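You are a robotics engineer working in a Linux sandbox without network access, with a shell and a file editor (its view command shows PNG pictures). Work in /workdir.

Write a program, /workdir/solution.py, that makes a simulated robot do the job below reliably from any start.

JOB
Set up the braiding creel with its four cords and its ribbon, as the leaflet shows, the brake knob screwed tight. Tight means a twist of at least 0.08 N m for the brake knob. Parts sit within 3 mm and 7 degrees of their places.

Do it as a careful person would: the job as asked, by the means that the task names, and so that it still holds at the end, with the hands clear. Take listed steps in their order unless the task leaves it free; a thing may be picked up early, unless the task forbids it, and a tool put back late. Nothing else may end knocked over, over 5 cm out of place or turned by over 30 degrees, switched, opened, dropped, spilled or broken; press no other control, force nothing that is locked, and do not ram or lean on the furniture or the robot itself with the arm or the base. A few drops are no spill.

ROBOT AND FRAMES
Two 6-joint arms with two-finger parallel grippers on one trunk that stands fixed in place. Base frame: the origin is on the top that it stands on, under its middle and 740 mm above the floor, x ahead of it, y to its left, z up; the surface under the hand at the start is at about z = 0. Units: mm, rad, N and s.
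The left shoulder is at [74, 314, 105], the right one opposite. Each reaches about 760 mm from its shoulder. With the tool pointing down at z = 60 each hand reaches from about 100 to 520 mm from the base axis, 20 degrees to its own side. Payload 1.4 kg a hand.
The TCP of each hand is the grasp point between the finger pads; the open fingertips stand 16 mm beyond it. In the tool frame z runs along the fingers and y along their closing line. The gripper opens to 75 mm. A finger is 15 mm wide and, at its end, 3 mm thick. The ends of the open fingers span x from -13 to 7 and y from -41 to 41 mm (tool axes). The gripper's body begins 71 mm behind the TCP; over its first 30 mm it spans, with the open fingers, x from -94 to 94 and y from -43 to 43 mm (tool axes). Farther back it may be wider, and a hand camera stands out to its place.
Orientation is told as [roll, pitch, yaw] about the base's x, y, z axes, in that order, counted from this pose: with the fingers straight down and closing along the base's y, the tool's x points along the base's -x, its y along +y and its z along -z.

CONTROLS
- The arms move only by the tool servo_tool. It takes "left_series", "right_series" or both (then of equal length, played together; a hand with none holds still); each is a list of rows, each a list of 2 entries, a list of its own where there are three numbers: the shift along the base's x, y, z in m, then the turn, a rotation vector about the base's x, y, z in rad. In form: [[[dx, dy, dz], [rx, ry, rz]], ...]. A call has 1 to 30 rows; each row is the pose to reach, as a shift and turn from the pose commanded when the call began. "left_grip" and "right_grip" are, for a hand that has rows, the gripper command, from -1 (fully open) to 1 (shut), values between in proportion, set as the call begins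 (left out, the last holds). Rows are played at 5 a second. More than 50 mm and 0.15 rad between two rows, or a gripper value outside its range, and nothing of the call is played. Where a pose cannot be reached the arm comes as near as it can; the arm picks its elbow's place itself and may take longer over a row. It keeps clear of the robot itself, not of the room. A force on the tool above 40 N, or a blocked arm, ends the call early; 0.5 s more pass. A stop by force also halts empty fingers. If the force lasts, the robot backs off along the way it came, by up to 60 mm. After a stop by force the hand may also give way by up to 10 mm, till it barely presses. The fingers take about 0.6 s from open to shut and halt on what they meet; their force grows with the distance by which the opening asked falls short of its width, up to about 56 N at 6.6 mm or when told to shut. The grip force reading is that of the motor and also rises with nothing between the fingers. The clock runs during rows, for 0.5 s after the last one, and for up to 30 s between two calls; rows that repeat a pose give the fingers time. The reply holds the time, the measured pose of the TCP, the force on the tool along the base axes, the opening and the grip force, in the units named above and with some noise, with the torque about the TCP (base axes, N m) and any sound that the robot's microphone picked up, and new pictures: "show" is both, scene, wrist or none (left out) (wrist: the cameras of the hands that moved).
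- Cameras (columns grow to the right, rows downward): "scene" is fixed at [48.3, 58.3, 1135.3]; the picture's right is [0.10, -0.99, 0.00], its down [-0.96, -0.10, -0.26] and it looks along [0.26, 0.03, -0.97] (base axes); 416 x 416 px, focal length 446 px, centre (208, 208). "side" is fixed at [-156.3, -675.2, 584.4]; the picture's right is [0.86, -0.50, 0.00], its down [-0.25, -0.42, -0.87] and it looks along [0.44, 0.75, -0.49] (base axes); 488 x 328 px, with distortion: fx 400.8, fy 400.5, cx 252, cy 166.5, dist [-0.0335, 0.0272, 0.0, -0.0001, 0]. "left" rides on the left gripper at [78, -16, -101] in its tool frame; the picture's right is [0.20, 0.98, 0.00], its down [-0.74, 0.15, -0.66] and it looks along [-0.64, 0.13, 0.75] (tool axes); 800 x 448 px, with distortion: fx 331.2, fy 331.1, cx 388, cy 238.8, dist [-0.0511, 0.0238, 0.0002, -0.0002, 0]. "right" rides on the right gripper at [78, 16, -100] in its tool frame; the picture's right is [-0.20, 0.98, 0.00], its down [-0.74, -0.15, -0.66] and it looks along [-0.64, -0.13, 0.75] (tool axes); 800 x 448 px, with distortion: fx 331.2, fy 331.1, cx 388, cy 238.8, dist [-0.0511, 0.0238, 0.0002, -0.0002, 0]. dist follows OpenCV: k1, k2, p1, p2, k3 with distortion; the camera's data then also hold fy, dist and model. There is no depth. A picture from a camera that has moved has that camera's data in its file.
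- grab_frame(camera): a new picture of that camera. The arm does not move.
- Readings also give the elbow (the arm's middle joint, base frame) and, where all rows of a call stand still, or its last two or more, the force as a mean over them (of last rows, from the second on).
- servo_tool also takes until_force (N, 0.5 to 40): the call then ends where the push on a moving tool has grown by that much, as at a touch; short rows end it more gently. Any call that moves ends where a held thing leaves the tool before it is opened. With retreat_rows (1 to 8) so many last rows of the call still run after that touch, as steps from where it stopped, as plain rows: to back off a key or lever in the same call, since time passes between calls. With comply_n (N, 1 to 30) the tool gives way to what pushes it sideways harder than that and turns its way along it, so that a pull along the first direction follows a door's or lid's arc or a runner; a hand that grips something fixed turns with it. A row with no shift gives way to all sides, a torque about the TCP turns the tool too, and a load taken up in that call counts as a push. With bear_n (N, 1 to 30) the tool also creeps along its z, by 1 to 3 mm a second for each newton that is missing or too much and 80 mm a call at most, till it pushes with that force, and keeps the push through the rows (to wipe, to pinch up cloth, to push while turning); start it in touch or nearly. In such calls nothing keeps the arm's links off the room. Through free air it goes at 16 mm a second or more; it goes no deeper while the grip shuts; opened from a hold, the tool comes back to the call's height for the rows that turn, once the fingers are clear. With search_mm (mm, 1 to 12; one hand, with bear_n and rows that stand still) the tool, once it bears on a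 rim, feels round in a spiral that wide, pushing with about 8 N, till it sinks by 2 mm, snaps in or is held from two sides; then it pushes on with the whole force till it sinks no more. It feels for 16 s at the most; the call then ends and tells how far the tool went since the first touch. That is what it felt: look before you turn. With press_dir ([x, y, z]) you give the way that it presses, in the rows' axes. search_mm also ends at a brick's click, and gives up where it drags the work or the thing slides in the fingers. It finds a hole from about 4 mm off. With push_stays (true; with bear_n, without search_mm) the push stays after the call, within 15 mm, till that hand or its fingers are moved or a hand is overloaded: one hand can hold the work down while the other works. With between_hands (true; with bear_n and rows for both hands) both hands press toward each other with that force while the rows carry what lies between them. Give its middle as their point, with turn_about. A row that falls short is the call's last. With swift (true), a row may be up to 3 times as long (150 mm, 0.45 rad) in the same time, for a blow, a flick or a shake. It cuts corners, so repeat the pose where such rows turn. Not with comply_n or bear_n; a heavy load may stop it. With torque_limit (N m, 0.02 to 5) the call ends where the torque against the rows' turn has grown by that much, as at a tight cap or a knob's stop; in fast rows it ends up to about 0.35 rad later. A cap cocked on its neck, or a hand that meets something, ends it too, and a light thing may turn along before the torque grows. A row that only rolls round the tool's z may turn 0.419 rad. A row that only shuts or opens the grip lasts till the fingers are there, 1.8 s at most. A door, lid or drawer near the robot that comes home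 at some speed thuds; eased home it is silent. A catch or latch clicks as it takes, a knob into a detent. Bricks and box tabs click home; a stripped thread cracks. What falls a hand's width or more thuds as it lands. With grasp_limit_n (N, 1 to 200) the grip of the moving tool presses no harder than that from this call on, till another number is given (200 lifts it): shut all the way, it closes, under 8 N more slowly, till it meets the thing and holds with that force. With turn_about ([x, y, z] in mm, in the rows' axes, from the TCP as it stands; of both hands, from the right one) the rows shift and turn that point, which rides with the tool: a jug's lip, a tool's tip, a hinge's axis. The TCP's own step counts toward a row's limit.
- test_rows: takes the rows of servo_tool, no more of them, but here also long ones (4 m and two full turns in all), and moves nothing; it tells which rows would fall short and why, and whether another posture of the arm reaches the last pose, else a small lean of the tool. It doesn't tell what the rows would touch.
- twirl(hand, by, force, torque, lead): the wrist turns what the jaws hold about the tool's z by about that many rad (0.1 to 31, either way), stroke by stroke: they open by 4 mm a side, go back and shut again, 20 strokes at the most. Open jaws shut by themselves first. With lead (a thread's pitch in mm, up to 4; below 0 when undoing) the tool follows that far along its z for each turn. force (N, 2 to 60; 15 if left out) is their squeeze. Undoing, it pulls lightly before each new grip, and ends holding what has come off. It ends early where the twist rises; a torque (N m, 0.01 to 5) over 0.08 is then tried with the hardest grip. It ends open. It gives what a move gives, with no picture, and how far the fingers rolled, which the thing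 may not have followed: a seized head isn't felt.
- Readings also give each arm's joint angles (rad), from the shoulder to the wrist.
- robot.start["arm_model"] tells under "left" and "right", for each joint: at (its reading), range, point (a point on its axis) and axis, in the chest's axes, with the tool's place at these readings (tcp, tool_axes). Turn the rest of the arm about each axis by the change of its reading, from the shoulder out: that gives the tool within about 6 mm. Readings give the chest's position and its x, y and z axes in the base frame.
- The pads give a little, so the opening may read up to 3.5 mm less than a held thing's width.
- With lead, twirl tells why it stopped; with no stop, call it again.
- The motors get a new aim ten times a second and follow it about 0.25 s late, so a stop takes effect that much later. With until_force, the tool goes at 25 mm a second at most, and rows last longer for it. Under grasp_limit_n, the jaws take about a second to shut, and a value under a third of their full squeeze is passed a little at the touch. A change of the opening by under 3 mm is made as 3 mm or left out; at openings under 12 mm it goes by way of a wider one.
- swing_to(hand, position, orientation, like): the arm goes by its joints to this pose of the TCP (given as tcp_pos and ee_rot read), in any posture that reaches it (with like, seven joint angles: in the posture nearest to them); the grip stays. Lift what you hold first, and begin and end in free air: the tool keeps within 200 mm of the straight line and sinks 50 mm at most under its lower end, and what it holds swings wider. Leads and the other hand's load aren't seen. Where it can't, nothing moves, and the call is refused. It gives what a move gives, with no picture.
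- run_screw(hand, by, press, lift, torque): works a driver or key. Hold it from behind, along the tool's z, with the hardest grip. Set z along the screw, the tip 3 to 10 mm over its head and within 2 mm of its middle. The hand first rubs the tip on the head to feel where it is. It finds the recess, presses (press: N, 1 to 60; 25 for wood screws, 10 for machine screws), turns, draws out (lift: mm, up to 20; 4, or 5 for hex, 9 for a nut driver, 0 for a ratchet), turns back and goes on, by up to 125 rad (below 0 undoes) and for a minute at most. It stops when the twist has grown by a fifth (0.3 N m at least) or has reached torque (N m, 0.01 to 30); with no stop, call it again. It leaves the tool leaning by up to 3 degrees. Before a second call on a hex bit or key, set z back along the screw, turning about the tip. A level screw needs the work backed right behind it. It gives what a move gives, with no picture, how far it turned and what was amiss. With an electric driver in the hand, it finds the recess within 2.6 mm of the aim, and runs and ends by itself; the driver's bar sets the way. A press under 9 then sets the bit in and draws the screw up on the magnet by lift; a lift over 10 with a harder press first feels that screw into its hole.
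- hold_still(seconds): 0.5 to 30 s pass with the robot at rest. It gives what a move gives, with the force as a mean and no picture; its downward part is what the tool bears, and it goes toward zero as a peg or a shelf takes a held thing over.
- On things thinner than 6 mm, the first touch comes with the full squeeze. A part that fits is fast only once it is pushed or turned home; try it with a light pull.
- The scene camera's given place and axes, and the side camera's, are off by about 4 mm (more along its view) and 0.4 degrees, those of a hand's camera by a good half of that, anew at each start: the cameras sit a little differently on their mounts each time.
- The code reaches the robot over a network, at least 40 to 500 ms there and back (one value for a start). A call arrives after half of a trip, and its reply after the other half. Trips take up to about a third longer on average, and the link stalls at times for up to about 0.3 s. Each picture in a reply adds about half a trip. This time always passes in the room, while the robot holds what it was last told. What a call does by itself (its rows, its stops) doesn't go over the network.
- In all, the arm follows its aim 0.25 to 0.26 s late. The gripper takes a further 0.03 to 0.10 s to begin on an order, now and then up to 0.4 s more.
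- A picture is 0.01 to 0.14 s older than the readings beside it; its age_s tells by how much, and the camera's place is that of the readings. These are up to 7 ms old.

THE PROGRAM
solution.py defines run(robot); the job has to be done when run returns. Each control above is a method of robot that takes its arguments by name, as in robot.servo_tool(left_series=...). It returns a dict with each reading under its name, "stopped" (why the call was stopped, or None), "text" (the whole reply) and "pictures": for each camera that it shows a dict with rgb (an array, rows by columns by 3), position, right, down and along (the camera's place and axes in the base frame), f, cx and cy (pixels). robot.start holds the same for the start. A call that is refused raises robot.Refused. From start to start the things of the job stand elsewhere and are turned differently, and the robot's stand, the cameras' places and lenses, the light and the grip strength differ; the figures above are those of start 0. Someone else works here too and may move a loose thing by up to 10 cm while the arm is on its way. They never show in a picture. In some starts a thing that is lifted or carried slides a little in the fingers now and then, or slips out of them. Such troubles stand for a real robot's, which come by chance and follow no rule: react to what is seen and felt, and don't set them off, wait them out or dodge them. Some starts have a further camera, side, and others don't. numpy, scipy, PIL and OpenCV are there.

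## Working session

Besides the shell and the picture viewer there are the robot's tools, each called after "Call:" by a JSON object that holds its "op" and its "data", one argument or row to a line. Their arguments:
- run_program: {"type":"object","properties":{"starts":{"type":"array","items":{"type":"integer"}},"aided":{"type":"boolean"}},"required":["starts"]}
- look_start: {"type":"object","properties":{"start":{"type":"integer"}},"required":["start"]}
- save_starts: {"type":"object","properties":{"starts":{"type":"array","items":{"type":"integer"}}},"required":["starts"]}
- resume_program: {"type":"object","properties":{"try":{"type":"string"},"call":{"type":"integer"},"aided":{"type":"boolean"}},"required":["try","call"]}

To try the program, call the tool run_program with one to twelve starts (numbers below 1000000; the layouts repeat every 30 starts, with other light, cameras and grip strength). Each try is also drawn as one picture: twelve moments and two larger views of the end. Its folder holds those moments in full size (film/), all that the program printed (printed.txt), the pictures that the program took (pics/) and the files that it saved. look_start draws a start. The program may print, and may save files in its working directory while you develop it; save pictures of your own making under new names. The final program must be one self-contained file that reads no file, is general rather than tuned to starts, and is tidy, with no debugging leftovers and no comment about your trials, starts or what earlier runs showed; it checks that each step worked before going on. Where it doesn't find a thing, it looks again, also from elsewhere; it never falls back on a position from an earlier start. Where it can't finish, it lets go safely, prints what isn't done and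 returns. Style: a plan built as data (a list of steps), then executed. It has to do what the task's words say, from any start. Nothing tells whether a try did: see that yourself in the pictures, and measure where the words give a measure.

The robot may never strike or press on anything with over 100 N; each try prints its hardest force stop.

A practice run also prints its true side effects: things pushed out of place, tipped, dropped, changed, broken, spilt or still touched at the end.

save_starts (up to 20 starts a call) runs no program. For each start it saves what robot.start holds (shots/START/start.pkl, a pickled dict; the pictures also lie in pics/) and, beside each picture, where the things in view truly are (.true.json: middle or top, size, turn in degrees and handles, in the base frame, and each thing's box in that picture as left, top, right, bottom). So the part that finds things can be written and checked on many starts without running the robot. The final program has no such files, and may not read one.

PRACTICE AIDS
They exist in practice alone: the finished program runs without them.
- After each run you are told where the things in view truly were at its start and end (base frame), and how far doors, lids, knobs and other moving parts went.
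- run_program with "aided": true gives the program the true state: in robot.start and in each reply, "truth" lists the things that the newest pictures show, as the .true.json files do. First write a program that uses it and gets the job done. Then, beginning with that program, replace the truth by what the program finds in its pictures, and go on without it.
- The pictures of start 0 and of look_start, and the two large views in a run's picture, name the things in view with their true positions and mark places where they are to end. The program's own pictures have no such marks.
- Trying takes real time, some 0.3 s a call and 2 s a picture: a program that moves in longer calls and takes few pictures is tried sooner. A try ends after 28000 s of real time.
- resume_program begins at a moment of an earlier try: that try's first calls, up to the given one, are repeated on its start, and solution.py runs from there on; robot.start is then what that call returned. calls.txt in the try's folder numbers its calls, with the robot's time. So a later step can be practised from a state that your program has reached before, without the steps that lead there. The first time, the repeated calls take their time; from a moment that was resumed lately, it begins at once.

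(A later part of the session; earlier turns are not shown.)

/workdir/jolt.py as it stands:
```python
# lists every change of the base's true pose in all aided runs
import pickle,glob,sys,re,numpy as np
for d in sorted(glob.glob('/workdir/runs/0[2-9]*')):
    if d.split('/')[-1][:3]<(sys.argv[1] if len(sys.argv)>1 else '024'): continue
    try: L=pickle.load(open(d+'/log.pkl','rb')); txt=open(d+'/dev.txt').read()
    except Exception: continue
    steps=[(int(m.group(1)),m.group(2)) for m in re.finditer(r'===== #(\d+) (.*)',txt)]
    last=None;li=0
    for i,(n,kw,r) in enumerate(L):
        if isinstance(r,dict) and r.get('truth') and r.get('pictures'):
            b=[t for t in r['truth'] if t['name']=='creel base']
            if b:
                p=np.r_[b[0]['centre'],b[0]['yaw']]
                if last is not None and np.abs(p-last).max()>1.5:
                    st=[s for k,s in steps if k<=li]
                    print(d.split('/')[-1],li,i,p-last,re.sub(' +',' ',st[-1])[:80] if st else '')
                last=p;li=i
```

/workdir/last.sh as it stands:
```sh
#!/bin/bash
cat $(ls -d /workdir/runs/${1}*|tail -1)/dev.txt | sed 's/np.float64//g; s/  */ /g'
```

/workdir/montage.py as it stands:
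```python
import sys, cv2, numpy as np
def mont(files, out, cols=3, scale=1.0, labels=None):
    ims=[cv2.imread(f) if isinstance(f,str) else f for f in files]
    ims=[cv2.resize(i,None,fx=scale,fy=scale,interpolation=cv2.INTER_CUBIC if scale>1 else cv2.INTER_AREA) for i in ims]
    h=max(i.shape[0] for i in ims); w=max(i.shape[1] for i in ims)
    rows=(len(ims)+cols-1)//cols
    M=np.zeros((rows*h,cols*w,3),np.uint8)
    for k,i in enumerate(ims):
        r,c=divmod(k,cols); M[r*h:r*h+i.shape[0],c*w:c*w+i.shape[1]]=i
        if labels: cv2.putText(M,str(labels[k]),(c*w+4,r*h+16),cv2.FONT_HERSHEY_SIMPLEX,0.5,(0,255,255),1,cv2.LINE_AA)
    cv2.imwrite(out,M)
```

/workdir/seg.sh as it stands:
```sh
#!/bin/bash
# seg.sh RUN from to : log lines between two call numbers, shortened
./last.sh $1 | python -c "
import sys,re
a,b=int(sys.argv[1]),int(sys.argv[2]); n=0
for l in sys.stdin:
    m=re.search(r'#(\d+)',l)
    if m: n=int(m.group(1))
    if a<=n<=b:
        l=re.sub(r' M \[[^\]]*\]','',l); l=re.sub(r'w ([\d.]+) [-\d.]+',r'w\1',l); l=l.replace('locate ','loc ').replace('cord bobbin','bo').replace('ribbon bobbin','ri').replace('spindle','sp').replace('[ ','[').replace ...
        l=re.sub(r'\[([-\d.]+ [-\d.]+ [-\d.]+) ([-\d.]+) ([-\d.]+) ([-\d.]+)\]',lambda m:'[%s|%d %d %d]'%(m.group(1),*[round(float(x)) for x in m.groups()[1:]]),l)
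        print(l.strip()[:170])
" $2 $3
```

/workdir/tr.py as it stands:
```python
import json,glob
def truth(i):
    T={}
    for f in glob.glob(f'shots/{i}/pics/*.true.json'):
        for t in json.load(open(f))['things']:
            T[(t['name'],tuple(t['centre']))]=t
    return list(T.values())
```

Call:
{"op": "run_program", "data": {
  "starts": [69,65,133,77,142,84],
  "aided": true
}}

```text
start 69: the program ran to its end; ended at 999 s after 475 calls; force stops 0; side effects: none; picture: runs/034_start69/film.png
truly, at the start (base frame, mm): creel base middle [390.0, 110.0, 61.0], turned 0.0 degrees; creel spindle middle [463.0, 441.0, 51.0], turned 163.0 degrees; cord bobbin middle [528.0, 395.0, 34.0], turned -106.0 degrees; creel spindle middle [421.0, 214.0, 51.0], turned 47.0 degrees; cord bobbin middle [331.0, 410.0, 34.0], turned -76.0 degrees; creel spindle middle [457.0, 398.0, 51.0], turned -78.0 degrees; cord bobbin middle [272.0, 258.0, 34.0], turned -54.0 degrees; creel spindle middle [502.0, 191.0, 33.0], turned 157.0 degrees; cord bobbin middle [345.0, 250.0, 34.0], turned -90.0 degrees; ribbon bobbin middle [295.0, -228.0, 18.0], turned 107.0 degrees; brake disc middle [517.0, -199.0, 15.0], turned 78.0 degrees; guide comb middle [460.0, -225.0, 36.0], turned -90.0 degrees; brake knob middle [445.0, -337.0, 20.0], turned -143.0 degrees; napkin middle [325.0, 613.0, 19.0], its own corners [[330.0, 726.0, 1.0], [367.0, 634.0, 1.0], [285.0, 519.0, 1.0], [240.0, 672.0, 1.0]], 33% lying open; blue work board middle [390.0, 50.0, 13.0], turned -90.0 degrees; leaflet middle [670.0, 58.0, 133.0], turned -90.0 degrees
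truly, at the end (base frame, mm): creel base middle [390.0, 110.0, 61.0], turned 0.0 degrees; cord bobbin middle [503.0, 98.0, 68.0], turned -167.0 degrees; creel spindle middle [455.0, 150.0, 59.0], turned 43.0 degrees; cord bobbin middle [278.0, 99.0, 68.0], turned -139.0 degrees; creel spindle middle [502.0, 98.0, 59.0], turned -140.0 degrees; cord bobbin middle [456.0, 150.0, 68.0], turned -55.0 degrees; creel spindle middle [277.0, 99.0, 59.0], turned -75.0 degrees; cord bobbin middle [323.0, 150.0, 68.0], turned -115.0 degrees; ribbon bobbin middle [391.0, 125.0, 82.0], turned 128.0 degrees; brake disc middle [391.0, 125.0, 97.0], turned 113.0 degrees; guide comb middle [390.0, 58.0, 60.0], turned -180.0 degrees; brake knob middle [390.0, 125.0, 113.0], turned -84.0 degrees; napkin middle [325.0, 613.0, 19.0], its own corners [[330.0, 726.0, 1.0], [367.0, 634.0, 1.0], [285.0, 519.0, 1.0], [240.0, 672.0, 1.0]], 33% lying open
The creel is set up.

start 65: the program ran to its end; ended at 1445 s after 506 calls; force stops 0; side effects: none; picture: runs/034_start65/film.png
truly, at the start (base frame, mm): creel base middle [390.0, 110.0, 61.0], turned 0.0 degrees; creel spindle middle [503.0, 351.0, 51.0], turned 12.0 degrees; cord bobbin middle [486.0, 501.0, 31.0], turned 125.0 degrees; creel spindle middle [430.0, 250.0, 52.0], turned -90.0 degrees; cord bobbin middle [360.0, 427.0, 34.0], turned -23.0 degrees; creel spindle middle [566.0, 296.0, 42.0], turned -75.0 degrees; cord bobbin middle [281.0, 383.0, 34.0], turned -122.0 degrees; creel spindle middle [433.0, 209.0, 51.0], turned -94.0 degrees; cord bobbin middle [379.0, 250.0, 34.0], turned -13.0 degrees; ribbon bobbin middle [294.0, -252.0, 18.0], turned -26.0 degrees; brake disc middle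 [374.0, -237.0, 15.0], turned -114.0 degrees; guide comb middle [460.0, -225.0, 36.0], turned -90.0 degrees; brake knob middle [305.0, -383.0, 20.0], turned 109.0 degrees; napkin middle [325.0, 613.0, 19.0], its own corners [[330.0, 726.0, 1.0], [367.0, 634.0, 1.0], [285.0, 519.0, 1.0], [240.0, 672.0, 1.0]], 33% lying open; blue work board middle [390.0, 50.0, 13.0], turned -90.0 degrees; leaflet middle [678.0, 50.0, 133.0], turned -90.0 degrees
truly, at the end (base frame, mm): creel base middle [390.0, 110.0, 61.0], turned 0.0 degrees; creel spindle middle [502.0, 99.0, 59.0], turned -40.0 degrees; cord bobbin middle [486.0, 502.0, 31.0], turned 125.0 degrees; creel spindle middle [455.0, 151.0, 59.0], turned -101.0 degrees; cord bobbin middle [360.0, 427.0, 34.0], turned -23.0 degrees; creel spindle middle [324.0, 150.0, 59.0], turned -104.0 degrees; cord bobbin middle [281.0, 383.0, 34.0], turned -122.0 degrees; creel spindle middle [490.0, 213.0, 19.0], turned -64.0 degrees; cord bobbin middle [323.0, -50.0, 34.0], turned -48.0 degrees; ribbon bobbin middle [390.0, 125.0, 82.0], turned 12.0 degrees; brake disc middle [391.0, 125.0, 97.0], turned -58.0 degrees; guide comb middle [460.0, -225.0, 36.0], turned -90.0 degrees; brake knob middle [390.0, 125.0, 113.0], turned -156.0 degrees; napkin middle [325.0, 613.0, 19.0], its own corners [[330.0, 726.0, 1.0], [367.0, 634.0, 1.0], [285.0, 519.0, 1.0], [240.0, 672.0, 1.0]], 33% lying open
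Looking again: the right arm was stopped: stopped in row 7 (right hand): the held thing left the tool; the commanded pose is now the measured one
Looking again: the left arm was stopped: stopped in row 5 (left hand): the held thing left the tool; the commanded pose is now the measured one
Looking again: no way to bring a spindle to its place
Looking again: no way to bring a spindle to its place
Looking again: no way to bring a spindle to its place
Not done: the four spindles in their holes; the four cord bobbins on the spindles; the comb in its slot

start 133: the program ran to its end; ended at 1261 s after 541 calls; force stops 0; side effects: none; picture: runs/034_start133/film.png
truly, at the start (base frame, mm): creel base middle [390.0, 110.0, 61.0], turned 0.0 degrees; creel spindle middle [439.0, 473.0, 51.0], turned -158.0 degrees; cord bobbin middle [561.0, 397.0, 32.0], turned -130.0 degrees; creel spindle middle [526.0, -35.0, 51.0], turned 119.0 degrees; cord bobbin middle [351.0, 347.0, 34.0], turned -30.0 degrees; creel spindle middle [480.0, 418.0, 51.0], turned -147.0 degrees; cord bobbin middle [323.0, 421.0, 34.0], turned 153.0 degrees; creel spindle middle [539.0, 178.0, 17.0], turned 60.0 degrees; cord bobbin middle [333.0, 247.0, 34.0], turned 38.0 degrees; ribbon bobbin middle [313.0, -271.0, 18.0], turned -134.0 degrees; brake disc middle [319.0, -388.0, 15.0], turned -38.0 degrees; guide comb middle [460.0, -225.0, 36.0], turned -90.0 degrees; brake knob middle [509.0, -288.0, 20.0], turned -122.0 degrees; napkin middle [325.0, 613.0, 19.0], its own corners [[330.0, 726.0, 1.0], [367.0, 634.0, 1.0], [285.0, 519.0, 1.0], [240.0, 672.0, 1.0]], 33% lying open; blue work board middle [390.0, 50.0, 13.0], turned -90.0 degrees; leaflet middle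 [664.0, 58.0, 133.0], turned -90.0 degrees
truly, at the end (base frame, mm): creel base middle [390.0, 111.0, 61.0], turned 0.0 degrees; creel spindle middle [502.0, 98.0, 59.0], turned 134.0 degrees; cord bobbin middle [276.0, 99.0, 68.0], turned 153.0 degrees; creel spindle middle [323.0, 151.0, 59.0], turned 150.0 degrees; cord bobbin middle [456.0, 151.0, 68.0], turned -51.0 degrees; creel spindle middle [455.0, 151.0, 59.0], turned -171.0 degrees; cord bobbin middle [323.0, 151.0, 68.0], turned 97.0 degrees; cord bobbin middle [501.0, 99.0, 68.0], turned 1.0 degrees; ribbon bobbin middle [390.0, 125.0, 82.0], turned -128.0 degrees; brake disc middle [390.0, 126.0, 97.0], turned 40.0 degrees; guide comb middle [389.0, 57.0, 60.0], turned 180.0 degrees; brake knob middle [390.0, 126.0, 113.0], turned -25.0 degrees; napkin middle [325.0, 613.0, 19.0], its own corners [[330.0, 726.0, 1.0], [367.0, 634.0, 1.0], [285.0, 519.0, 1.0], [240.0, 672.0, 1.0]], 33% lying open
The creel is set up.

start 77: the program ran to its end; ended at 945 s after 462 calls; force stops 0; side effects: none; picture: runs/034_start77/film.png
truly, at the start (base frame, mm): creel base middle [340.0, 160.0, 61.0], turned 0.0 degrees; creel spindle middle [406.0, 517.0, 51.0], turned -146.0 degrees; cord bobbin middle [441.0, 408.0, 34.0], turned -40.0 degrees; creel spindle middle [425.0, -10.0, 51.0], turned -63.0 degrees; cord bobbin middle [361.0, 414.0, 34.0], turned 77.0 degrees; creel spindle middle [507.0, 432.0, 42.0], turned -11.0 degrees; cord bobbin middle [278.0, 438.0, 34.0], turned 98.0 degrees; creel spindle middle [371.0, 19.0, 51.0], turned -163.0 degrees; cord bobbin middle [274.0, 282.0, 34.0], turned 51.0 degrees; ribbon bobbin middle [352.0, -203.0, 18.0], turned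 28.0 degrees; brake disc middle [255.0, -299.0, 15.0], turned 149.0 degrees; guide comb middle [410.0, -175.0, 36.0], turned -90.0 degrees; brake knob middle [398.0, -352.0, 14.0], turned 58.0 degrees; napkin middle [275.0, 663.0, 19.0], its own corners [[280.0, 776.0, 1.0], [317.0, 684.0, 1.0], [235.0, 569.0, 1.0], [190.0, 722.0, 1.0]], 33% lying open; blue work board middle [340.0, 100.0, 13.0], turned -90.0 degrees
truly, at the end (base frame, mm): creel base middle [340.0, 160.0, 61.0], turned 0.0 degrees; creel spindle middle [405.0, 200.0, 59.0], turned 161.0 degrees; cord bobbin middle [273.0, 200.0, 68.0], turned -82.0 degrees; creel spindle middle [228.0, 148.0, 59.0], turned -72.0 degrees; cord bobbin middle [405.0, 201.0, 68.0], turned 35.0 degrees; creel spindle middle [274.0, 201.0, 59.0], turned -57.0 degrees; cord bobbin middle [451.0, 148.0, 68.0], turned 63.0 degrees; creel spindle middle [452.0, 148.0, 59.0], turned -130.0 degrees; cord bobbin middle [226.0, 148.0, 68.0], turned -42.0 degrees; ribbon bobbin middle [341.0, 175.0, 82.0], turned 43.0 degrees; brake disc middle [339.0, 175.0, 97.0], turned -139.0 degrees; guide comb middle [339.0, 107.0, 60.0], turned 180.0 degrees; brake knob middle [340.0, 175.0, 113.0], turned -168.0 degrees; napkin middle [275.0, 663.0, 19.0], its own corners [[280.0, 776.0, 1.0], [317.0, 684.0, 1.0], [235.0, 569.0, 1.0], [190.0, 722.0, 1.0]], 33% lying open; blue work board middle [340.0, 100.0, 13.0], turned -90.0 degrees
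The creel is set up.

start 142: the program ran to its end; ended at 2026 s after 827 calls; force stops 0; side effects: none; picture: runs/034_start142/film.png
truly, at the start (base frame, mm): creel base middle [390.0, 160.0, 61.0], turned 0.0 degrees; creel spindle middle [484.0, 493.0, 51.0], turned 60.0 degrees; cord bobbin middle [572.0, 460.0, 29.0], turned -70.0 degrees; creel spindle middle [459.0, 57.0, 51.0], turned -2.0 degrees; cord bobbin middle [423.0, 533.0, 34.0], turned -91.0 degrees; creel spindle middle [579.0, 352.0, 10.0], turned -86.0 degrees; cord bobbin middle [357.0, 462.0, 34.0], turned 166.0 degrees; creel spindle middle [322.0, 38.0, 51.0], turned -123.0 degrees; cord bobbin middle [345.0, 300.0, 34.0], turned -90.0 degrees; ribbon bobbin middle [402.0, -339.0, 18.0], turned -104.0 degrees; brake disc middle [313.0, -240.0, 15.0], turned 28.0 degrees; guide comb middle [460.0, -175.0, 36.0], turned -90.0 degrees; brake knob middle [529.0, -224.0, 20.0], turned -1.0 degrees; napkin middle [325.0, 663.0, 19.0], its own corners [[330.0, 776.0, 1.0], [367.0, 684.0, 1.0], [285.0, 569.0, 1.0], [240.0, 722.0, 1.0]], 33% lying open; blue work board middle [390.0, 100.0, 13.0], turned -90.0 degrees
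truly, at the end (base frame, mm): creel base middle [390.0, 160.0, 61.0], turned 0.0 degrees; creel spindle middle [323.0, 200.0, 59.0], turned 26.0 degrees; cord bobbin middle [277.0, 148.0, 68.0], turned -130.0 degrees; creel spindle middle [456.0, 200.0, 59.0], turned 10.0 degrees; cord bobbin middle [323.0, 201.0, 68.0], turned -145.0 degrees; creel spindle middle [277.0, 148.0, 59.0], turned -43.0 degrees; cord bobbin middle [456.0, 200.0, 68.0], turned 120.0 degrees; creel spindle middle [501.0, 148.0, 59.0], turned -101.0 degrees; cord bobbin middle [502.0, 148.0, 68.0], turned -138.0 degrees; ribbon bobbin middle [389.0, 176.0, 82.0], turned -53.0 degrees; brake disc middle [390.0, 175.0, 97.0], turned 83.0 degrees; guide comb middle [390.0, 107.0, 60.0], turned 180.0 degrees; brake knob middle [390.0, 175.0, 113.0], turned 67.0 degrees; napkin middle [325.0, 663.0, 19.0], its own corners [[330.0, 776.0, 1.0], [367.0, 684.0, 1.0], [285.0, 569.0, 1.0], [240.0, 722.0, 1.0]], 33% lying open
Looking again: the comb does not go in
Looking again: the comb does not go in
The creel is set up.

start 84: the program ran to its end; ended at 1433 s after 596 calls; force stops 0; side effects: none; picture: runs/034_start84/film.png
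truly, at the start (base frame, mm): creel base middle [340.0, 160.0, 61.0], turned 0.0 degrees; creel spindle middle [488.0, 479.0, 51.0], turned -28.0 degrees; cord bobbin middle [517.0, 391.0, 30.0], turned 22.0 degrees; creel spindle middle [472.0, 55.0, 51.0], turned 67.0 degrees; cord bobbin middle [378.0, 489.0, 34.0], turned -10.0 degrees; creel spindle middle [406.0, 432.0, 51.0], turned 132.0 degrees; cord bobbin middle [266.0, 434.0, 34.0], turned 121.0 degrees; creel spindle middle [526.0, 315.0, 15.0], turned 95.0 degrees; cord bobbin middle [334.0, 26.0, 34.0], turned 104.0 degrees; ribbon bobbin middle [429.0, -321.0, 18.0], turned -78.0 degrees; brake disc middle [250.0, -325.0, 15.0], turned -111.0 degrees; guide comb middle [410.0, -175.0, 36.0], turned -90.0 degrees; brake knob middle [324.0, -151.0, 20.0], turned 3.0 degrees; napkin middle [275.0, 663.0, 19.0], its own corners [[280.0, 776.0, 1.0], [317.0, 684.0, 1.0], [235.0, 569.0, 1.0], [190.0, 722.0, 1.0]], 33% lying open; blue work board middle [340.0, 100.0, 13.0], turned -90.0 degrees; leaflet middle [625.0, 86.0, 133.0], turned -92.0 degrees
truly, at the end (base frame, mm): creel base middle [340.0, 160.0, 61.0], turned 0.0 degrees; creel spindle middle [274.0, 200.0, 59.0], turned -77.0 degrees; cord bobbin middle [227.0, 149.0, 68.0], turned -40.0 degrees; creel spindle middle [406.0, 200.0, 59.0], turned 76.0 degrees; cord bobbin middle [406.0, 201.0, 68.0], turned -52.0 degrees; creel spindle middle [452.0, 148.0, 59.0], turned 106.0 degrees; cord bobbin middle [453.0, 149.0, 68.0], turned 65.0 degrees; creel spindle middle [228.0, 148.0, 59.0], turned -114.0 degrees; cord bobbin middle [273.0, 200.0, 68.0], turned 125.0 degrees; ribbon bobbin middle [340.0, 175.0, 82.0], turned -18.0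 degrees; brake disc middle [339.0, 175.0, 97.0], turned -40.0 degrees; guide comb middle [340.0, 107.0, 60.0], turned 180.0 degrees; brake knob middle [340.0, 175.0, 113.0], turned 78.0 degrees; napkin middle [275.0, 663.0, 19.0], its own corners [[280.0, 776.0, 1.0], [317.0, 684.0, 1.0], [235.0, 569.0, 1.0], [190.0, 722.0, 1.0]], 33% lying open; blue work board middle [340.0, 100.0, 13.0], turned -90.0 degrees
Looking again: the spindle did not stay where it was put
The creel is set up.
```

```bash
cd /workdir; ./last.sh "034*start65" | grep "^===" ; ./last.sh "034*start65" | grep -A12 "===== survey" | tail -30; python jolt.py 034
```

```text
===== survey #39 56s leaflet [191. -60. -0.]
===== #39 ribbon bobbin R t32 p56 r6/6 c1.5 [ -96 -361 9]>[ 0 15 73] seat 1s
=== entered #57 ribbon bobbin calls 9 inject [0. 0. 0.]
===== #63 brake disc R t0 p38 r6/5 c3.6 [ -16 -346 9]>[ -65 -205 9] 2s
===== #78 brake disc L t8 p38 r-3/-2 c0.6 [ -65 -205 9]>[ 0 15 91] seat 1s
=== entered #102 brake disc calls 9 inject [0. 0. 0.]
===== #107 brake knob R t0 p32 r-5/-3 c3.5 [ -85 -492 9]>[ -65 -160 9] 1s
===== TROUBLE #118 the right arm was stopped: stopped in row 7 (right hand): the held thing left the tool; the commanded pose is now the measured one
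===== TROUBLE #121 the brake knob has left the fingers
===== survey #157 48s leaflet [191. -60. -0.]
===== #157 brake knob R t0 p32 r-2/-3 c3.4 [ -52 -440 9]>[ -65 -160 9] 0s
===== #174 brake knob L t8 p32 r-7/-2 c0.6 [ -65 -161 9]>[ 0 15 102] seat 0s
=== entered #197 brake knob calls 9 inject [0. 0. 0.]
===== TROUBLE #260 the left arm was stopped: stopped in row 20 (left hand): the torque grew by the amount asked; the commanded pose is now the measured one
===== #265 brake knob L t8 p32 r-2/-2 c1.1 [ 0 15 102]>[ 0 15 102] seat 0s
===== TROUBLE #276 the left arm was stopped: stopped in row 3 (left hand): the torque grew by the amount asked; the commanded pose is now the measured one
===== #281 spindle L t24 p10 r0/-20 c0.4 [113 241 9]>[112 -12 17] seat 3s
=== entered #302 spindle calls 9 inject [0. 0. 0.]
===== #308 spindle L t16 p10 r3/5 c0.2 [ 40 140 9]>[66 40 17] seat 2s
=== entered #325 spindle calls 9 inject [0. 0. 0.]
===== #331 spindle L t8 p10 r-1/-1 c0.0 [43 99 9]>[-66 40 17] seat 1s
===== TROUBLE #342 the left arm was stopped: stopped in row 5 (left hand): the held thing left the tool; the commanded pose is now the measured one
=== entered #342 spindle calls 2 inject [0. 0. 0.]
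===== TROUBLE #345 the spindle has left the fingers
===== survey #385 62s leaflet [191. -61. -0.]
===== #385 spindle L t24 p10 r-1/-1 c0.4 [177 186 0]>[-66 40 17] seat 1s
=== entered #403 spindle calls 9 inject [0. 0. 0.]
===== #409 cord bobbin L t8 p44 r-2/7 c0.0 [-11 140 9]>[ -65 -160 9] 4s
===== TROUBLE #423 no way to bring a spindle to its place
===== survey #465 62s leaflet [191. -61. -0.]
===== TROUBLE #465 no way to bring a spindle to its place
===== survey #505 58s leaflet [191. -60. -0.]
===== TROUBLE #505 no way to bring a spindle to its place
 found spindle [ 58.1 104.1 24. ] True err [-0.3 -1. -0. ] tilt 97/97
===== #385 spindle L t24 p10 r-1/-1 c0.4 [177 186 0]>[-66 40 17] seat 1s
 look l #387 [-0.5 0.6 0. 1.6 1.5 -0.3] 112/131 
 locate spindle 0.80 [-0.5 0.8 -0.8 0.7 0.2 0. ] [176.1 186.7 -0.8] err [ 0.1 0.6 -0.8] tilt 0/0
 locate spindle 0.80 [-0.5 0.8 -0.8 0.7 0.2 0. ] [176.1 186.7 -0.8] err [ 0.1 0.6 -0.8] tilt 0/0
 #388 miss [-1.1 1. -0.1 0.4 3.9 -0.9] F [-0.8, 0.3, 0.5] M [0.0, 0.02, 0.02] w 25.9 0.1 
--
===== survey #465 62s leaflet [191. -61. -0.]
 found comb [ 70.2 -334.6 9.3] True err [-0.1 0.5 0.3] tilt 0/1
 found cord bobbin [-108.9 272.4 9.3] True err [ 0.1 -0.6 0.3] tilt 0/0
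 found cord bobbin [-29.8 316.5 9.1] True err [ 0.1 -0.5 0.1] tilt 0/0
 found cord bobbin [ -66.5 -160. 9.4] True err [0.5 0. 0.4] tilt 0/0
 found cord bobbin [ 96.4 381.7 8. ] False err [ 0.5 -1. 0.3] tilt 22/22
 found spindle [ 58. 104.2 23.9] True err [-0.4 -0.9 -0.1] tilt 97/97
===== TROUBLE #465 no way to bring a spindle to its place
 look l #468 [-0.9 -0.9 0.4 -1.6 -3.8 2.2] 462/503 
 look l #470 [-0.6 0.7 0.5 1.4 -0.5 -0.6] 320/358 
 look l #472 [ 0.3 -0.3 -1.1 3. 2.9 0.2] 315/359 
 look l #474 [ 0.4 -0.2 -0.5 1.2 0.6 0.5] 531/575 
 look l #476 [-0.2 -0.7 0.2 0.8 2.6 1.9] 343/374 
--
===== survey #505 58s leaflet [191. -60. -0.]
 found comb [ 70.3 -334.6 9.2] True err [0. 0.5 0.2] tilt 0/1
 found cord bobbin [-108.8 272.4 9.2] True err [ 0.2 -0.6 0.2] tilt 0/0
 found cord bobbin [-29.9 316.5 9.1] True err [ 0.1 -0.5 0.1] tilt 0/0
 found cord bobbin [ -66.5 -160. 9.4] True err [0.5 0. 0.4] tilt 0/0
 found cord bobbin [ 96.4 381.7 8.1] False err [ 0.4 -1. 0.3] tilt 22/22
 found spindle [ 58. 104.2 24. ] True err [-0.4 -0.9 -0.1] tilt 97/97
===== TROUBLE #505 no way to bring a spindle to its place
cpu 333 s, 506 calls
```

View /workdir/runs/034_start65/film.png

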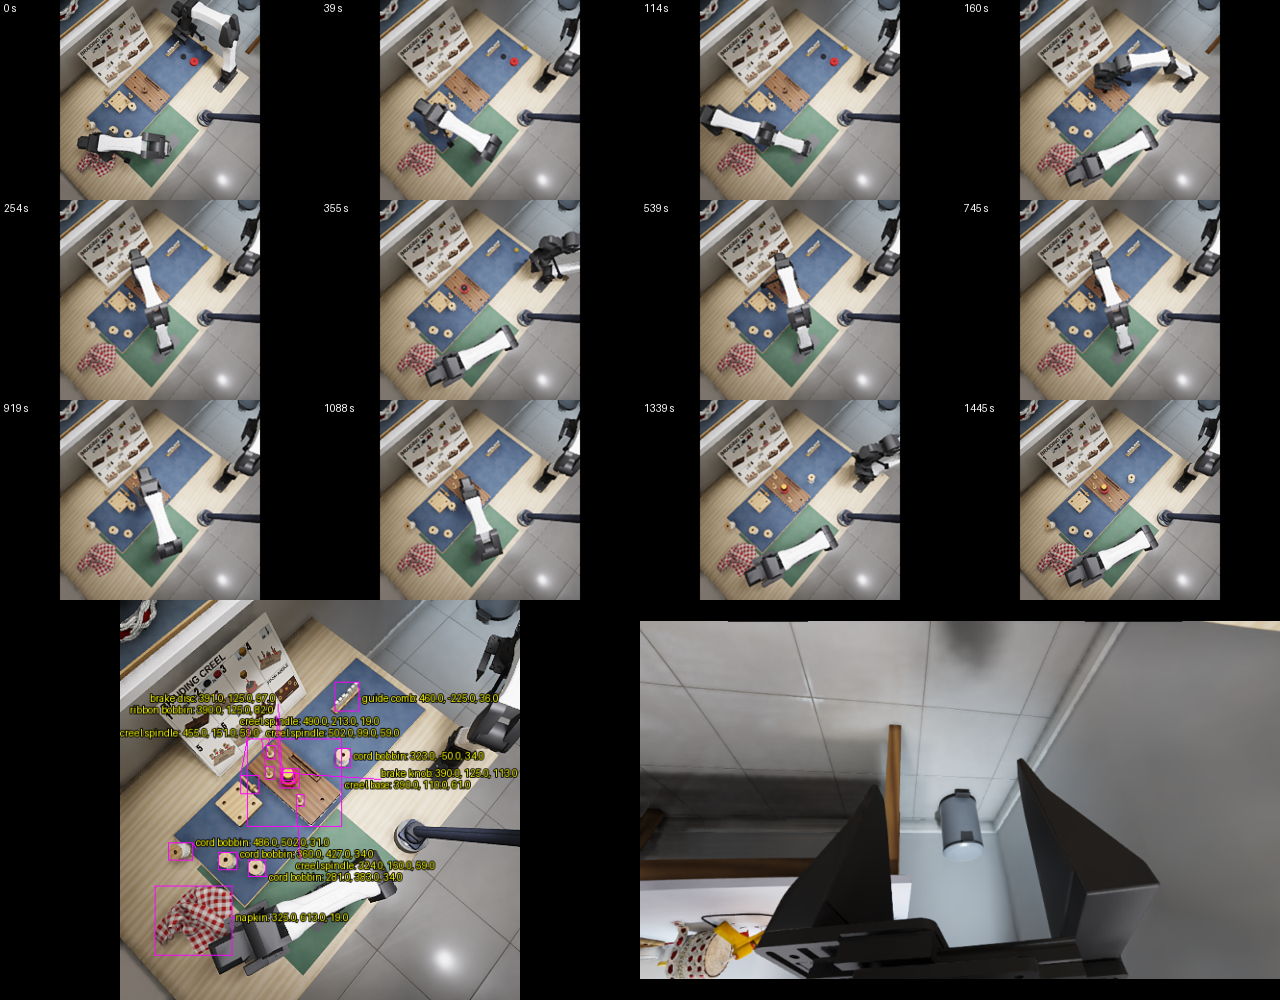

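```bash
cd /workdir; cat t35.py; cat dev.py | head -60; cat last.sh
```

```text
from dev import *
import time,sys
class R:
    def __init__(s,n): s.start=pickle.load(open(f'shots/{n%30}/start.pkl','rb'))
def showc(c):
    f=lambda T:np.degrees(c.arm.solve(T@inverse(c.grasp))[5]).round()
    return '%s%s t%d p%d r%d/%d c%.1f%s'%(c.part.kind.name.split()[-1][:2],c.arm.side[0].upper(),np.degrees(np.arctan2(-c.grasp[0,2],-c.grasp[2,2])).round(),c.width,f(c.source),f(c.goal),c.cost,'' if c.seat else '>%s az%d'%(c.goal[:2,3].round().astype(int),np.degrees(np.arctan2(c.goal[1,2],c.goal[0,2]))))
def setup(run):
    w=Worker(R(int(run[9:])),[]); B=w.bench; P=true_parts(run); found=[Part(KN[n],T) for n,T in pickle.load(open(f'v/found_{run}.pkl','rb'))]
    for p in P:
        if p.t['tilt']>5:
            c=[f for f in found if f.kind is p.kind and np.linalg.norm(f.middle-p.c)<8]
            az=np.arctan2(c[0].axis[1],c[0].axis[0]) if c else (0 if p.t['tilt']>90 or p.kind is BOBBIN else -np.pi/2)
            p.T=pose(p.c,turn(az*Z)@turn(np.radians(p.t['tilt'])*Y))@pose(-p.shape.middle); p.flat=False
            print('   ',p.kind.name,p.c.round(),p.t['tilt'],np.degrees(az).round(),bool(c))
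    B.parts=P; B.leaflet.T=pose((179,-60,0))
    for l in loadlog(run):
        for t in (l[2].get('truth') or []) if isinstance(l[2],dict) else []:
            if t['name']=='leaflet': lf=t
            if t['name']=='creel base': cb=t
    B.leaflet.T=pose((lf['centre'][0]-cb['centre'][0]-96,lf['centre'][1]-cb['centre'][1],0),turn(np.radians(lf['yaw']+90)*Z)); print('    leaflet',B.leaflet.p,lf['yaw'])
    return w,B,P
if __name__=='__main__':
  for run in RUNS[int(sys.argv[1]):int(sys.argv[2])]:
    w,B,P=setup(run); s=run[9:]; t=time.time()
    if len(sys.argv)>3:
      for _,(x,) in PLAN[:3]: p=B.loose(x.kind)[0]; p.T,p.seat=x.T,x
    try:
      for name,seats in PLAN[3:4] if len(sys.argv)>3 else PLAN:
        for _ in range(8):
            empty=[x for x in seats if all(p.seat is not x for p in P)]
            if not empty: break
            t1=time.time(); c=plan_next(B,w.arms,empty); s+=' | '+showc(c)+(' (%.0fs)'%(time.time()-t1) if time.time()-t1>5 else ''); c.part.T,c.part.seat=c.goal,c.seat
    except Trouble as e: s+=' !!! '+str(e)
    print(s,'%.0fs'%(time.time()-t),flush=True)
import glob,pickle,json,os
for _f in sorted(glob.glob('/workdir/src/*.py')): exec(compile(open(_f).read(),_f,'exec'))
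np.set_printoptions(precision=3,suppress=True,linewidth=170)
from montage import mont
from xlib import rot_of,Kin,J
from tr import truth
def loadlog(run): return pickle.load(open(f'/workdir/runs/{run}/log.pkl','rb'))
def draw(view,bodies,others=(),k=1,box=None,rgb=None,gamma=1.0):
    im=np.clip(view.rgb if rgb is None else rgb,0,255); im=(255*(im/255)**gamma).astype(np.uint8)[...,::-1]
    x0,y0,x1,y1=[int(v) for v in box] if box is not None else (0,0,*view.size)
    x0=max(x0,0);y0=max(y0,0)
    im=cv2.resize(np.ascontiguousarray(im[y0:y1,x0:x1]),None,fx=k,fy=k,interpolation=cv2.INTER_CUBIC)
    for i,b in enumerate(bodies):
        _,uv,_=view.outline(b,others)
        for u in (uv-[x0,y0]+.5)*k-.5: cv2.circle(im,tuple((u*16).round().astype(int)),12 if k>1.5 else 6,[(0,255,0),(255,0,255),(0,255,255),(255,255,0)][i%4],-1,cv2.LINE_AA,4)
    return im
KN={k.name:k for k in list(globals().values()) if isinstance(k,Kind)}
def looks(*runs):
    out=[]
    for run in runs:
        for d in pickle.load(open(f'/workdir/v/looks_{run}.pkl','rb')):
            rgb=cv2.imread(d['file'])[...,::-1]; v=View({**d['pic'],'rgb':rgb}); v.raw=rgb; v.T=d['T']; v.d=d
            v.riders=[(hand_shape(round(d['width'])),inverse(d['mount']))]
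            v.parts=[]
            for name,T,t,held in d['parts']:
                p=Part(KN[name],T); p.t=t; p.held=held; v.parts.append(p)
            yield v
HT={'spindle':84,'comb':54,'cord bobbin':50,'ribbon bobbin':18,'brake disc':11,'brake knob':21}
TK={'creel spindle':SPINDLE,'guide comb':COMB,'cord bobbin':BOBBIN,'ribbon bobbin':RIBBON,'brake disc':DISC,'brake knob':KNOB}
RUNS=[r for r in sorted(os.listdir('/workdir/runs')) if r.startswith('023')]
def true_parts(run):
    L=loadlog(run); T={}
    for l in L:
        for t in (l[2].get('truth') or []) if isinstance(l[2],dict) else []: T[t['name'],tuple(t['centre'])]=t
    t=[t for t in T.values() if t['name']=='creel base'][0]; S=inverse(pose([*t['centre'][:2],0],turn(np.radians(t['yaw'])*Z))); out=[]
    for t in T.values():
        if t['name'] in TK:
            k=TK[t['name']]; p=Part(k,S@pose(t['centre'],turn(np.radians(t['yaw'])*Z))@pose(-HT[k.name]/2*Z)); p.t=t; p.c=apply(S,t['centre']); out.append(p)
    return out
#!/bin/bash
cat $(ls -d /workdir/runs/${1}*|tail -1)/dev.txt | sed 's/np.float64//g; s/  */ /g'
```

```bash
cd /workdir; ./last.sh "034*start142" | grep "^===" | tail -22;  ./last.sh "034*start84" | grep "^===" | tail -32
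```

```text
===== #334 spindle L t-60 p10 r94/-78 c9.1 [ -44 -147 24]>[ -5 -160 9] 73s
===== #352 spindle L t16 p10 r-2/5 c0.2 [ -2 -160 9]>[-112 -12 17] seat 1s
=== entered #368 spindle calls 9 inject [0. 0. 0.]
===== #374 cord bobbin L t24 p44 r1/-25 c0.4 [-45 139 9]>[112 -12 43] seat 2s
=== entered #390 cord bobbin calls 9 inject [0. 0. 0.]
===== #398 cord bobbin L t16 p44 r3/0 c0.2 [-33 302 9]>[66 40 43] seat 1s
=== entered #414 cord bobbin calls 9 inject [0. 0. 0.]
===== #422 cord bobbin L t8 p44 r6/6 c0.0 [ 33 373 9]>[-66 40 43] seat 0s
=== entered #439 cord bobbin calls 9 inject [0. 0. 0.]
===== #447 cord bobbin L t42 p44 r-3/-1 c5.2 [176 300 5]>[ -5 235 9] 4s
===== #464 cord bobbin L t8 p44 r0/-9 c0.0 [-11 231 9]>[-112 -12 43] seat 0s
=== entered #480 cord bobbin calls 9 inject [0. 0. 0.]
===== #488 comb R t32 p8 r-83/54 c1.9 [ 71 -334 9]>[ 0 -52 33] seat 0s
===== TROUBLE #596 the comb does not go in
=== entered #596 comb calls 95 inject [0. 0. 0.]
===== survey #635 11s leaflet [186. -48. -0.]
===== #635 comb R t32 p8 r-84/53 c2.7 [ 70 -327 17]>[ 0 -52 33] seat 0s
===== TROUBLE #740 the comb does not go in
=== entered #740 comb calls 95 inject [0. 0. 0.]
===== survey #794 25s leaflet [186. -48. -0.]
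===== #794 comb R t32 p8 r-86/53 c4.0 [ 70 -321 16]>[ 0 -52 33] seat 1s
=== entered #813 comb calls 10 inject [0. 0. 0.]
===== #103 brake disc L t8 p38 r-1/-6 c0.6 [ -66 -205 9]>[ 0 15 91] seat 1s
=== entered #123 brake disc calls 9 inject [0. 0. 0.]
===== #128 brake knob R t0 p32 r11/2 c2.6 [ -16 -310 9]>[-125 -160 9] 0s
===== #144 brake knob L t8 p32 r4/-6 c0.0 [-124 -161 9]>[ 0 15 102] seat 0s
=== entered #165 brake knob calls 9 inject [0. 0. 0.]
===== TROUBLE #224 the left arm was stopped: stopped in row 20 (left hand): the torque grew by the amount asked; the commanded pose is now the measured one
===== #229 brake knob L t8 p32 r-5/-5 c0.0 [ 0 15 102]>[ 0 15 102] seat 0s
===== TROUBLE #238 the left arm was stopped: stopped in row 3 (left hand): the torque grew by the amount asked; the commanded pose is now the measured one
===== #243 spindle L t8 p10 r-7/6 c0.0 [ 66 272 9]>[112 -12 17] seat 1s
=== entered #260 spindle calls 9 inject [0. 0. 0.]
===== #267 spindle L t16 p10 r3/1 c0.2 [ 132 -104 9]>[66 40 17] seat 1s
=== entered #285 spindle calls 9 inject [0. 0. 0.]
===== #291 spindle L t16 p10 r-5/-5 c0.2 [148 319 9]>[-66 40 17] seat 1s
=== entered #308 spindle calls 9 inject [0. 0. 0.]
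===== #314 spindle L t110 p10 r0/-101 c11.2 [145 153 25]>[ 16 -193 24] 64s
===== #332 spindle L t-60 p10 r96/-74 c9.5 [ 15 -191 24]>[ 55 -205 9] 69s
===== TROUBLE #352 the spindle did not stay where it was put
===== survey #399 58s leaflet [189. -71. -0.]
===== #399 spindle L t-60 p10 r82/-102 c8.2 [ 61 -208 24]>[ 55 -205 9] 15s
===== #416 spindle L t16 p10 r1/-2 c0.2 [ 57 -204 9]>[-112 -12 17] seat 1s
=== entered #434 spindle calls 9 inject [0. 0. 0.]
===== #440 cord bobbin L t16 p44 r-4/6 c0.2 [-74 274 9]>[112 -12 43] seat 1s
=== entered #457 cord bobbin calls 9 inject [0. 0. 0.]
===== #465 cord bobbin L t8 p44 r-4/1 c0.1 [ 38 329 9]>[66 40 43] seat 1s
=== entered #485 cord bobbin calls 9 inject [0. 0. 0.]
===== #493 cord bobbin L t8 p44 r-6/-5 c0.0 [ -6 -133 9]>[-66 40 43] seat 0s
=== entered #509 cord bobbin calls 9 inject [0. 0. 0.]
===== #517 cord bobbin L t24 p44 r5/3 c3.3 [170 231 6]>[ -5 -160 9] 1s
===== #537 cord bobbin L t8 p44 r4/-1 c0.0 [ -9 -159 10]>[-112 -12 43] seat 0s
=== entered #556 cord bobbin calls 9 inject [0. 0. 0.]
===== #564 comb R t24 p8 r-79/59 c1.2 [ 70 -334 9]>[ 0 -52 33] seat 0s
=== entered #583 comb calls 10 inject [0. 0. 0.]
```

```bash
cd /workdir; ./seg.sh "034*start142" 488 545 | cut -c1-190
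```

```text
look l #488 [0.6 0. -0.1|-1 1 -3] 459/508
===== #488 comb R t32 p8 r-83/54 c1.9 [71 -334 9]>[0 -52 33] seat 0s
look r #492 [-0.4 0.6 0.1|10 -11 -3] 362/414
loc comb 0.71 [0.5 -0.3 -0.9|2 -1 -6] [71.3 -334.7 8.3] err [1. 0.3 -0.7] tilt 0/1
loc comb 0.71 [0.4 -0.4 -0.9|1 -1 -5] [71.3 -334.8 8.3] err [0.9 0.3 -0.7] tilt 0/1
#493 miss [-0.5 1. 1.4|7 -5 5] F [-0.5 -0.8 0.0] w24.4
#494 miss [0.6 1.3 1.6|6 -3 5] F [0.1 0.0 0.4] w24.4
look r #495 [-0.4 -1.6 -0.6|-1 0 -3] 274/344
loc comb 0.63 [-0.9 -9. 0.9|-1 -2 -10] [69.9 -343.4 10.2] err [-0.5 -8.3 1.2] tilt 0/1
loc comb 0.58 [-1.3 -11.4 1.4|-3 -1 -10] [69.5 -345.8 10.6] err [-0.8 -10.7 1.6] tilt 0/1
#496 miss [-0.2 -0. -2.6|1 4 -1] F [2.5 0.2 0.3] w24.4
#497 miss [-1.2 -0.1 -2.5|2 8 -1] F [-0.5 -0.5 -0.8] w24.4
#498 miss [-1.1 0.5 -2.2|1 8 1] F [-0.2 0.0 -1.4] w24.4
#499 miss [-0.9 -0.1 -2.1|2 7 0] F [1.1 0.0 0.0] w24.4
#500 grip F [2.8 0.1 0.1] w7.6
look r #501 [0.3 -0.4 -0.1|-1 -2 1] 285/364 held 13/69 [70.2 -343.8 10.]err [-0.2 -8.7 1.] tilt 1/1
loc comb 0.64 [-0.6 0.6 -1.6|-1 -1 -1] [69.6 -343.2 8.4] err [-0.9 -8. -0.6] tilt 1/1
loc comb 0.61 [-0.6 0.6 -1.5|-1 -1 -1] [69.6 -343.2 8.6] err [-0.9 -8. -0.4] tilt 1/1
loc comb 0.48 [-0.6 -6.4 2.3|-25 11 -41] [69.7 -350.2 12.4] err [-0.5 -14.4 3.3] tilt 1/2
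regard [69.4 -343.6 8.7] err [-1. -8.5 -0.3] tilt 1/1
look r #504 [2.2 -0.8 -0.2|-11 4 -4] 336/484 held 56/99 [4.2 -47.9 59.7]err [-6.8 0.9 -1.3] tilt 1/0
loc comb 0.56 [0.7 -0.3 1.4|-3 0 -3] [4.9 -48.2 61.] err [-6.1 0.7 0.] tilt 1/0
loc comb 0.64 [0.1 0.2 5.9|2 0 0] [4.3 -47.7 65.6] err [-6.7 1.1 4.6] tilt 1/1
loc comb 0.64 [1.7 -0.1 2.7|13 36 -3] [6. -48. 62.4] err [-4.1 0.5 1.4] tilt 1/2
regard [4.2 -47.5 65.6] err [-6.9 1.2 4.6] tilt 1/1
#505 miss [1.5 -0.9 -0.2|1 1 -3] F [1.2 2.7 0.2] w7.6 [1.5 -53. 55.8]
#506 miss [1.7 -0.8 2.9|1 -3 -3] F [1.5 2.1 -0.2] w7.6 [1.8 -52.9 56.]
look r #507 [0.4 -1. -1.6|-2 0 3] 321/433 held 60/89 [2.1 -53.5 54.3]err [-7. 1.5 5.3] tilt 1/0
loc comb 0.67 [0.1 0.4 5.9|3 1 0] [2.2 -53.4 54.3] err [-6.9 1.6 5.3] tilt 1/0
loc comb 0.65 [0.1 0.4 5.9|3 1 0] [2.2 -53.4 54.3] err [-6.9 1.6 5.3] tilt 1/0
loc comb 0.67 [-0.3 0.1 3.3|12 52 -7] [1.8 -53.7 51.7] err [-5.9 1. 2.6] tilt 1/3
regard [1.9 -53.3 54.6] err [-7.1 1.7 5.6] tilt 1/0
#508 miss [0. 0.4 -0.9|-1 4 -4] F [1.8 2.4 1.0] w7.6 [3.9 -51.8 55.9]
#509 miss [0.7 -0.1 1.8|6 -2 -5] F [1.0 2.8 0.4] w7.6 [4.7 -52.2 48.9]
#510 miss [1. 0. -0.7|4 -1 -4] F [1.5 1.4 -0.4] w7.6 [-2.4 -52.1 46.3]
#511 miss [1.5 0.8 9.|8 -27 -5] F [-2.9 -2.4 1.0] w7.6 [-0.7 -51.2 48.1]
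#513 miss [-0.8 -1.2 -0.6|-10 0 1] F [-2.1 -2.6 -1.4] w7.6 [-0.8 -53.5 52.4]
look r #514 [-0.3 -0.5 0.6|1 0 4] 311/418 held 59/89 [-0.9 -53.2 53.]err [-7. 1. 5.] tilt 1/1
loc comb 0.66 [0.1 0.5 6.|3 0 0] [-0.8 -53.2 53.1] err [-6.8 1. 5.1] tilt 1/1
loc comb 0.66 [0.2 0.5 5.9|3 0 0] [-0.8 -53.2 53.] err [-6.8 1. 5.] tilt 1/1
loc comb 0.63 [2.1 0.1 3.2|12 24 -4] [1.2 -53.6 50.3] err [-4.2 0.4 2.3] tilt 1/1
regard [-1. -53.3 53.] err [-7. 1. 5.] tilt 1/1
#515 miss [0.3 -0.2 -0.1|5 1 -5] F [1.6 2.6 0.0] w7.6 [4.3 -52.2 56.8]
#516 miss [0.3 0.8 -0.1|7 -2 -2] F [0.8 0.3 1.0] w7.6 [4.3 -51.1 47.]
#517 miss [0.9 0.5 -0.6|6 -2 -1] F [1.8 3.7 -0.4] w7.6 [-2.5 -51.4 46.5]
#518 miss [1.5 0.9 8.8|13 -33 -3] F [-2.8 -3.3 1.7] w7.6 [-0.6 -50.8 48.]
#520 miss [-0.3 -1. -0.6|-6 -2 -3] F [-0.5 -3.0 -0.4] w7.6 [-2.7 -53.3 52.4]
look r #521 [0.1 -0.5 -0.|-1 0 2] 303/405 held 61/89 [-2.8 -53.9 52.3]err [-6.8 1.3 5.3] tilt 1/0
loc comb 0.65 [0.1 0.5 6.1|3 0 -1] [-2.7 -53.9 52.4] err [-6.7 1.3 5.4] tilt 1/0
loc comb 0.60 [0.5 -0.2 1.2|-2 0 -5] [-2.4 -54.5 47.4] err [-6.4 0.8 0.4] tilt 1/1
loc comb 0.56 [-0.7 -1.2 -2.4|13 79 -32] [-3.5 -55.6 43.8] err [-5.4 -0.7 -3.3] tilt 1/5
regard [-2.9 -53.8 52.4] err [-6.8 1.3 5.4] tilt 1/0
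#522 miss [-0.1 0.3 -0.6|0 1 -1] F [1.8 2.7 0.0] w7.6 [1.5 -51.8 56.3]
#523 miss [0.6 0.4 -0.3|1 0 -2] F [0.8 2.1 0.0] w7.6 [2.2 -51.7 46.7]
#524 miss [1.3 0.9 -1.3|2 -1 -3] F [1.6 3.3 0.6] w7.6 [-4.6 -51.1 45.8]
#525 miss [2.4 0.9 9.4|12 -28 -4] F [-2.7 -2.2 1.1] w7.6 [-2.2 -50.9 48.4]
#527 miss [-0.5 -1.2 0.1|2 -3 -2] F [-1.2 -3.3 -0.4] w7.6 [2. -53.2 53.2]
look r #528 [0.1 -0.5 0.1|-1 1 1] 318/431 held 59/85 [1.9 -53.5 53.3]err [-7.1 1.5 5.3] tilt 1/0
loc comb 0.65 [0.2 0.4 5.9|3 0 0] [2.1 -53.6 53.] err [-6.9 1.4 5.] tilt 1/0
loc comb 0.65 [0.1 0.4 6.|3 0 0] [2. -53.5 53.1] err [-7. 1.5 5.1] tilt 1/0
loc comb 0.66 [-0.3 -0.2 2.2|21 76 -15] [1.6 -54.2 49.3] err [-5.4 0.3 1.2] tilt 1/4
regard [1.9 -53.5 53.1] err [-7.1 1.5 5.1] tilt 1/0
#529 miss [0.6 0.4 -1.1|2 1 0] F [2.0 2.8 0.4] w7.6 [6.9 -51.6 55.8]
#530 miss [1. 0.8 -0.5|6 0 0] F [0.5 1.1 0.5] w7.6 [7.4 -51.1 46.5]
#531 miss [0.5 0.4 -0.|4 -3 0] F [1.8 3.3 -0.2] w7.6 [-0.6 -51.4 47.1]
#532 miss [1.3 1.1 8.8|11 -28 -1] F [-1.5 -2.8 1.9] w7.6 [1.5 -50.6 47.9]
#534 miss [-0.1 0.4 -1.|3 0 -2] F [-1.9 -1.1 -1.3] w7.6 [-0.1 -53.6 52.]
look r #535 [0.1 -0.6 0.2|0 1 3] 306/419 held 60/89 [-0.1 -53.8 52.]err [-7. 1.1 5.] tilt 1/0
loc comb 0.66 [0.2 0.4 6.|4 0 0] [0.1 -53.8 52.] err [-6.8 1.1 5.] tilt 1/0
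loc comb 0.63 [0.2 0.4 6.|3 0 -1] [0.1 -53.8 52.1] err [-6.9 1.1 5.1] tilt 1/0
loc comb 0.67 [-0.1 -0.1 2.5|22 68 -13] [-0.1 -54.3 48.6] err [-5.3 0.1 1.5] tilt 1/4
regard [-0.1 -53.8 52.1] err [-7.1 1.1 5.1] tilt 1/0
#536 miss [-0.6 1.5 -0.2|4 2 0] F [1.3 2.9 -0.7] w7.6 [3.4 -52.4 56.8]
#537 miss [1. 2.3 -0.8|7 -3 0] F [0.6 1.2 -0.6] w7.6 [5. -51.6 46.3]
#538 miss [0.7 2.3 -0.2|9 -1 -1] F [1.7 2.9 -0.4] w7.6 [-2.7 -51.6 46.9]
#539 miss [1.5 2.5 8.2|12 -30 2] F [-2.9 -1.6 1.4] w7.6 [-0.7 -51.1 47.4]
#541 miss [-0.7 -1.8 -1.9|-9 1 -2] F [-1.9 -2.4 -1.0] w7.6 [-0.7 -52.1 51.]
look r #542 [-0. -0.4 -0.|-1 0 0] 291/406 held 59/89 [-0.6 -52.2 51.4]err [-6.6 1. 4.4] tilt 1/0
loc comb 0.63 [0.3 0.4 6.|4 0 -1] [-0.3 -52.3 51.3] err [-6.3 0.9 4.3] tilt 1/0
loc comb 0.46 [0. 0.4 1.3|4 0 -1] [-0.5 -52.3 46.6] err [-6.5 0.9 -0.4] tilt 1/0
loc comb 0.57 [-2.5 -1.2 -0.6|16 54 -41] [-3.1 -53.9 44.8] err [-7.6 -1.1 -2.3] tilt 1/3
regard [-0.6 -52.2 51.4] err [-6.6 1. 4.4] tilt 1/0
#543 miss [0.9 -0.9 -1.|0 1 1] F [1.7 3.6 0.3] w7.6 [4.8 -50.9 55.9]
#544 miss [0.2 0.1 0.3|1 -4 -2] F [-0.6 0.4 0.6] w7.6 [4.3 -49.9 47.4]
#545 miss [0.7 -1. 0.2|0 1 -6] F [1.2 2.7 -0.8] w7.6 [-2.8 -51.3 47.2]
```

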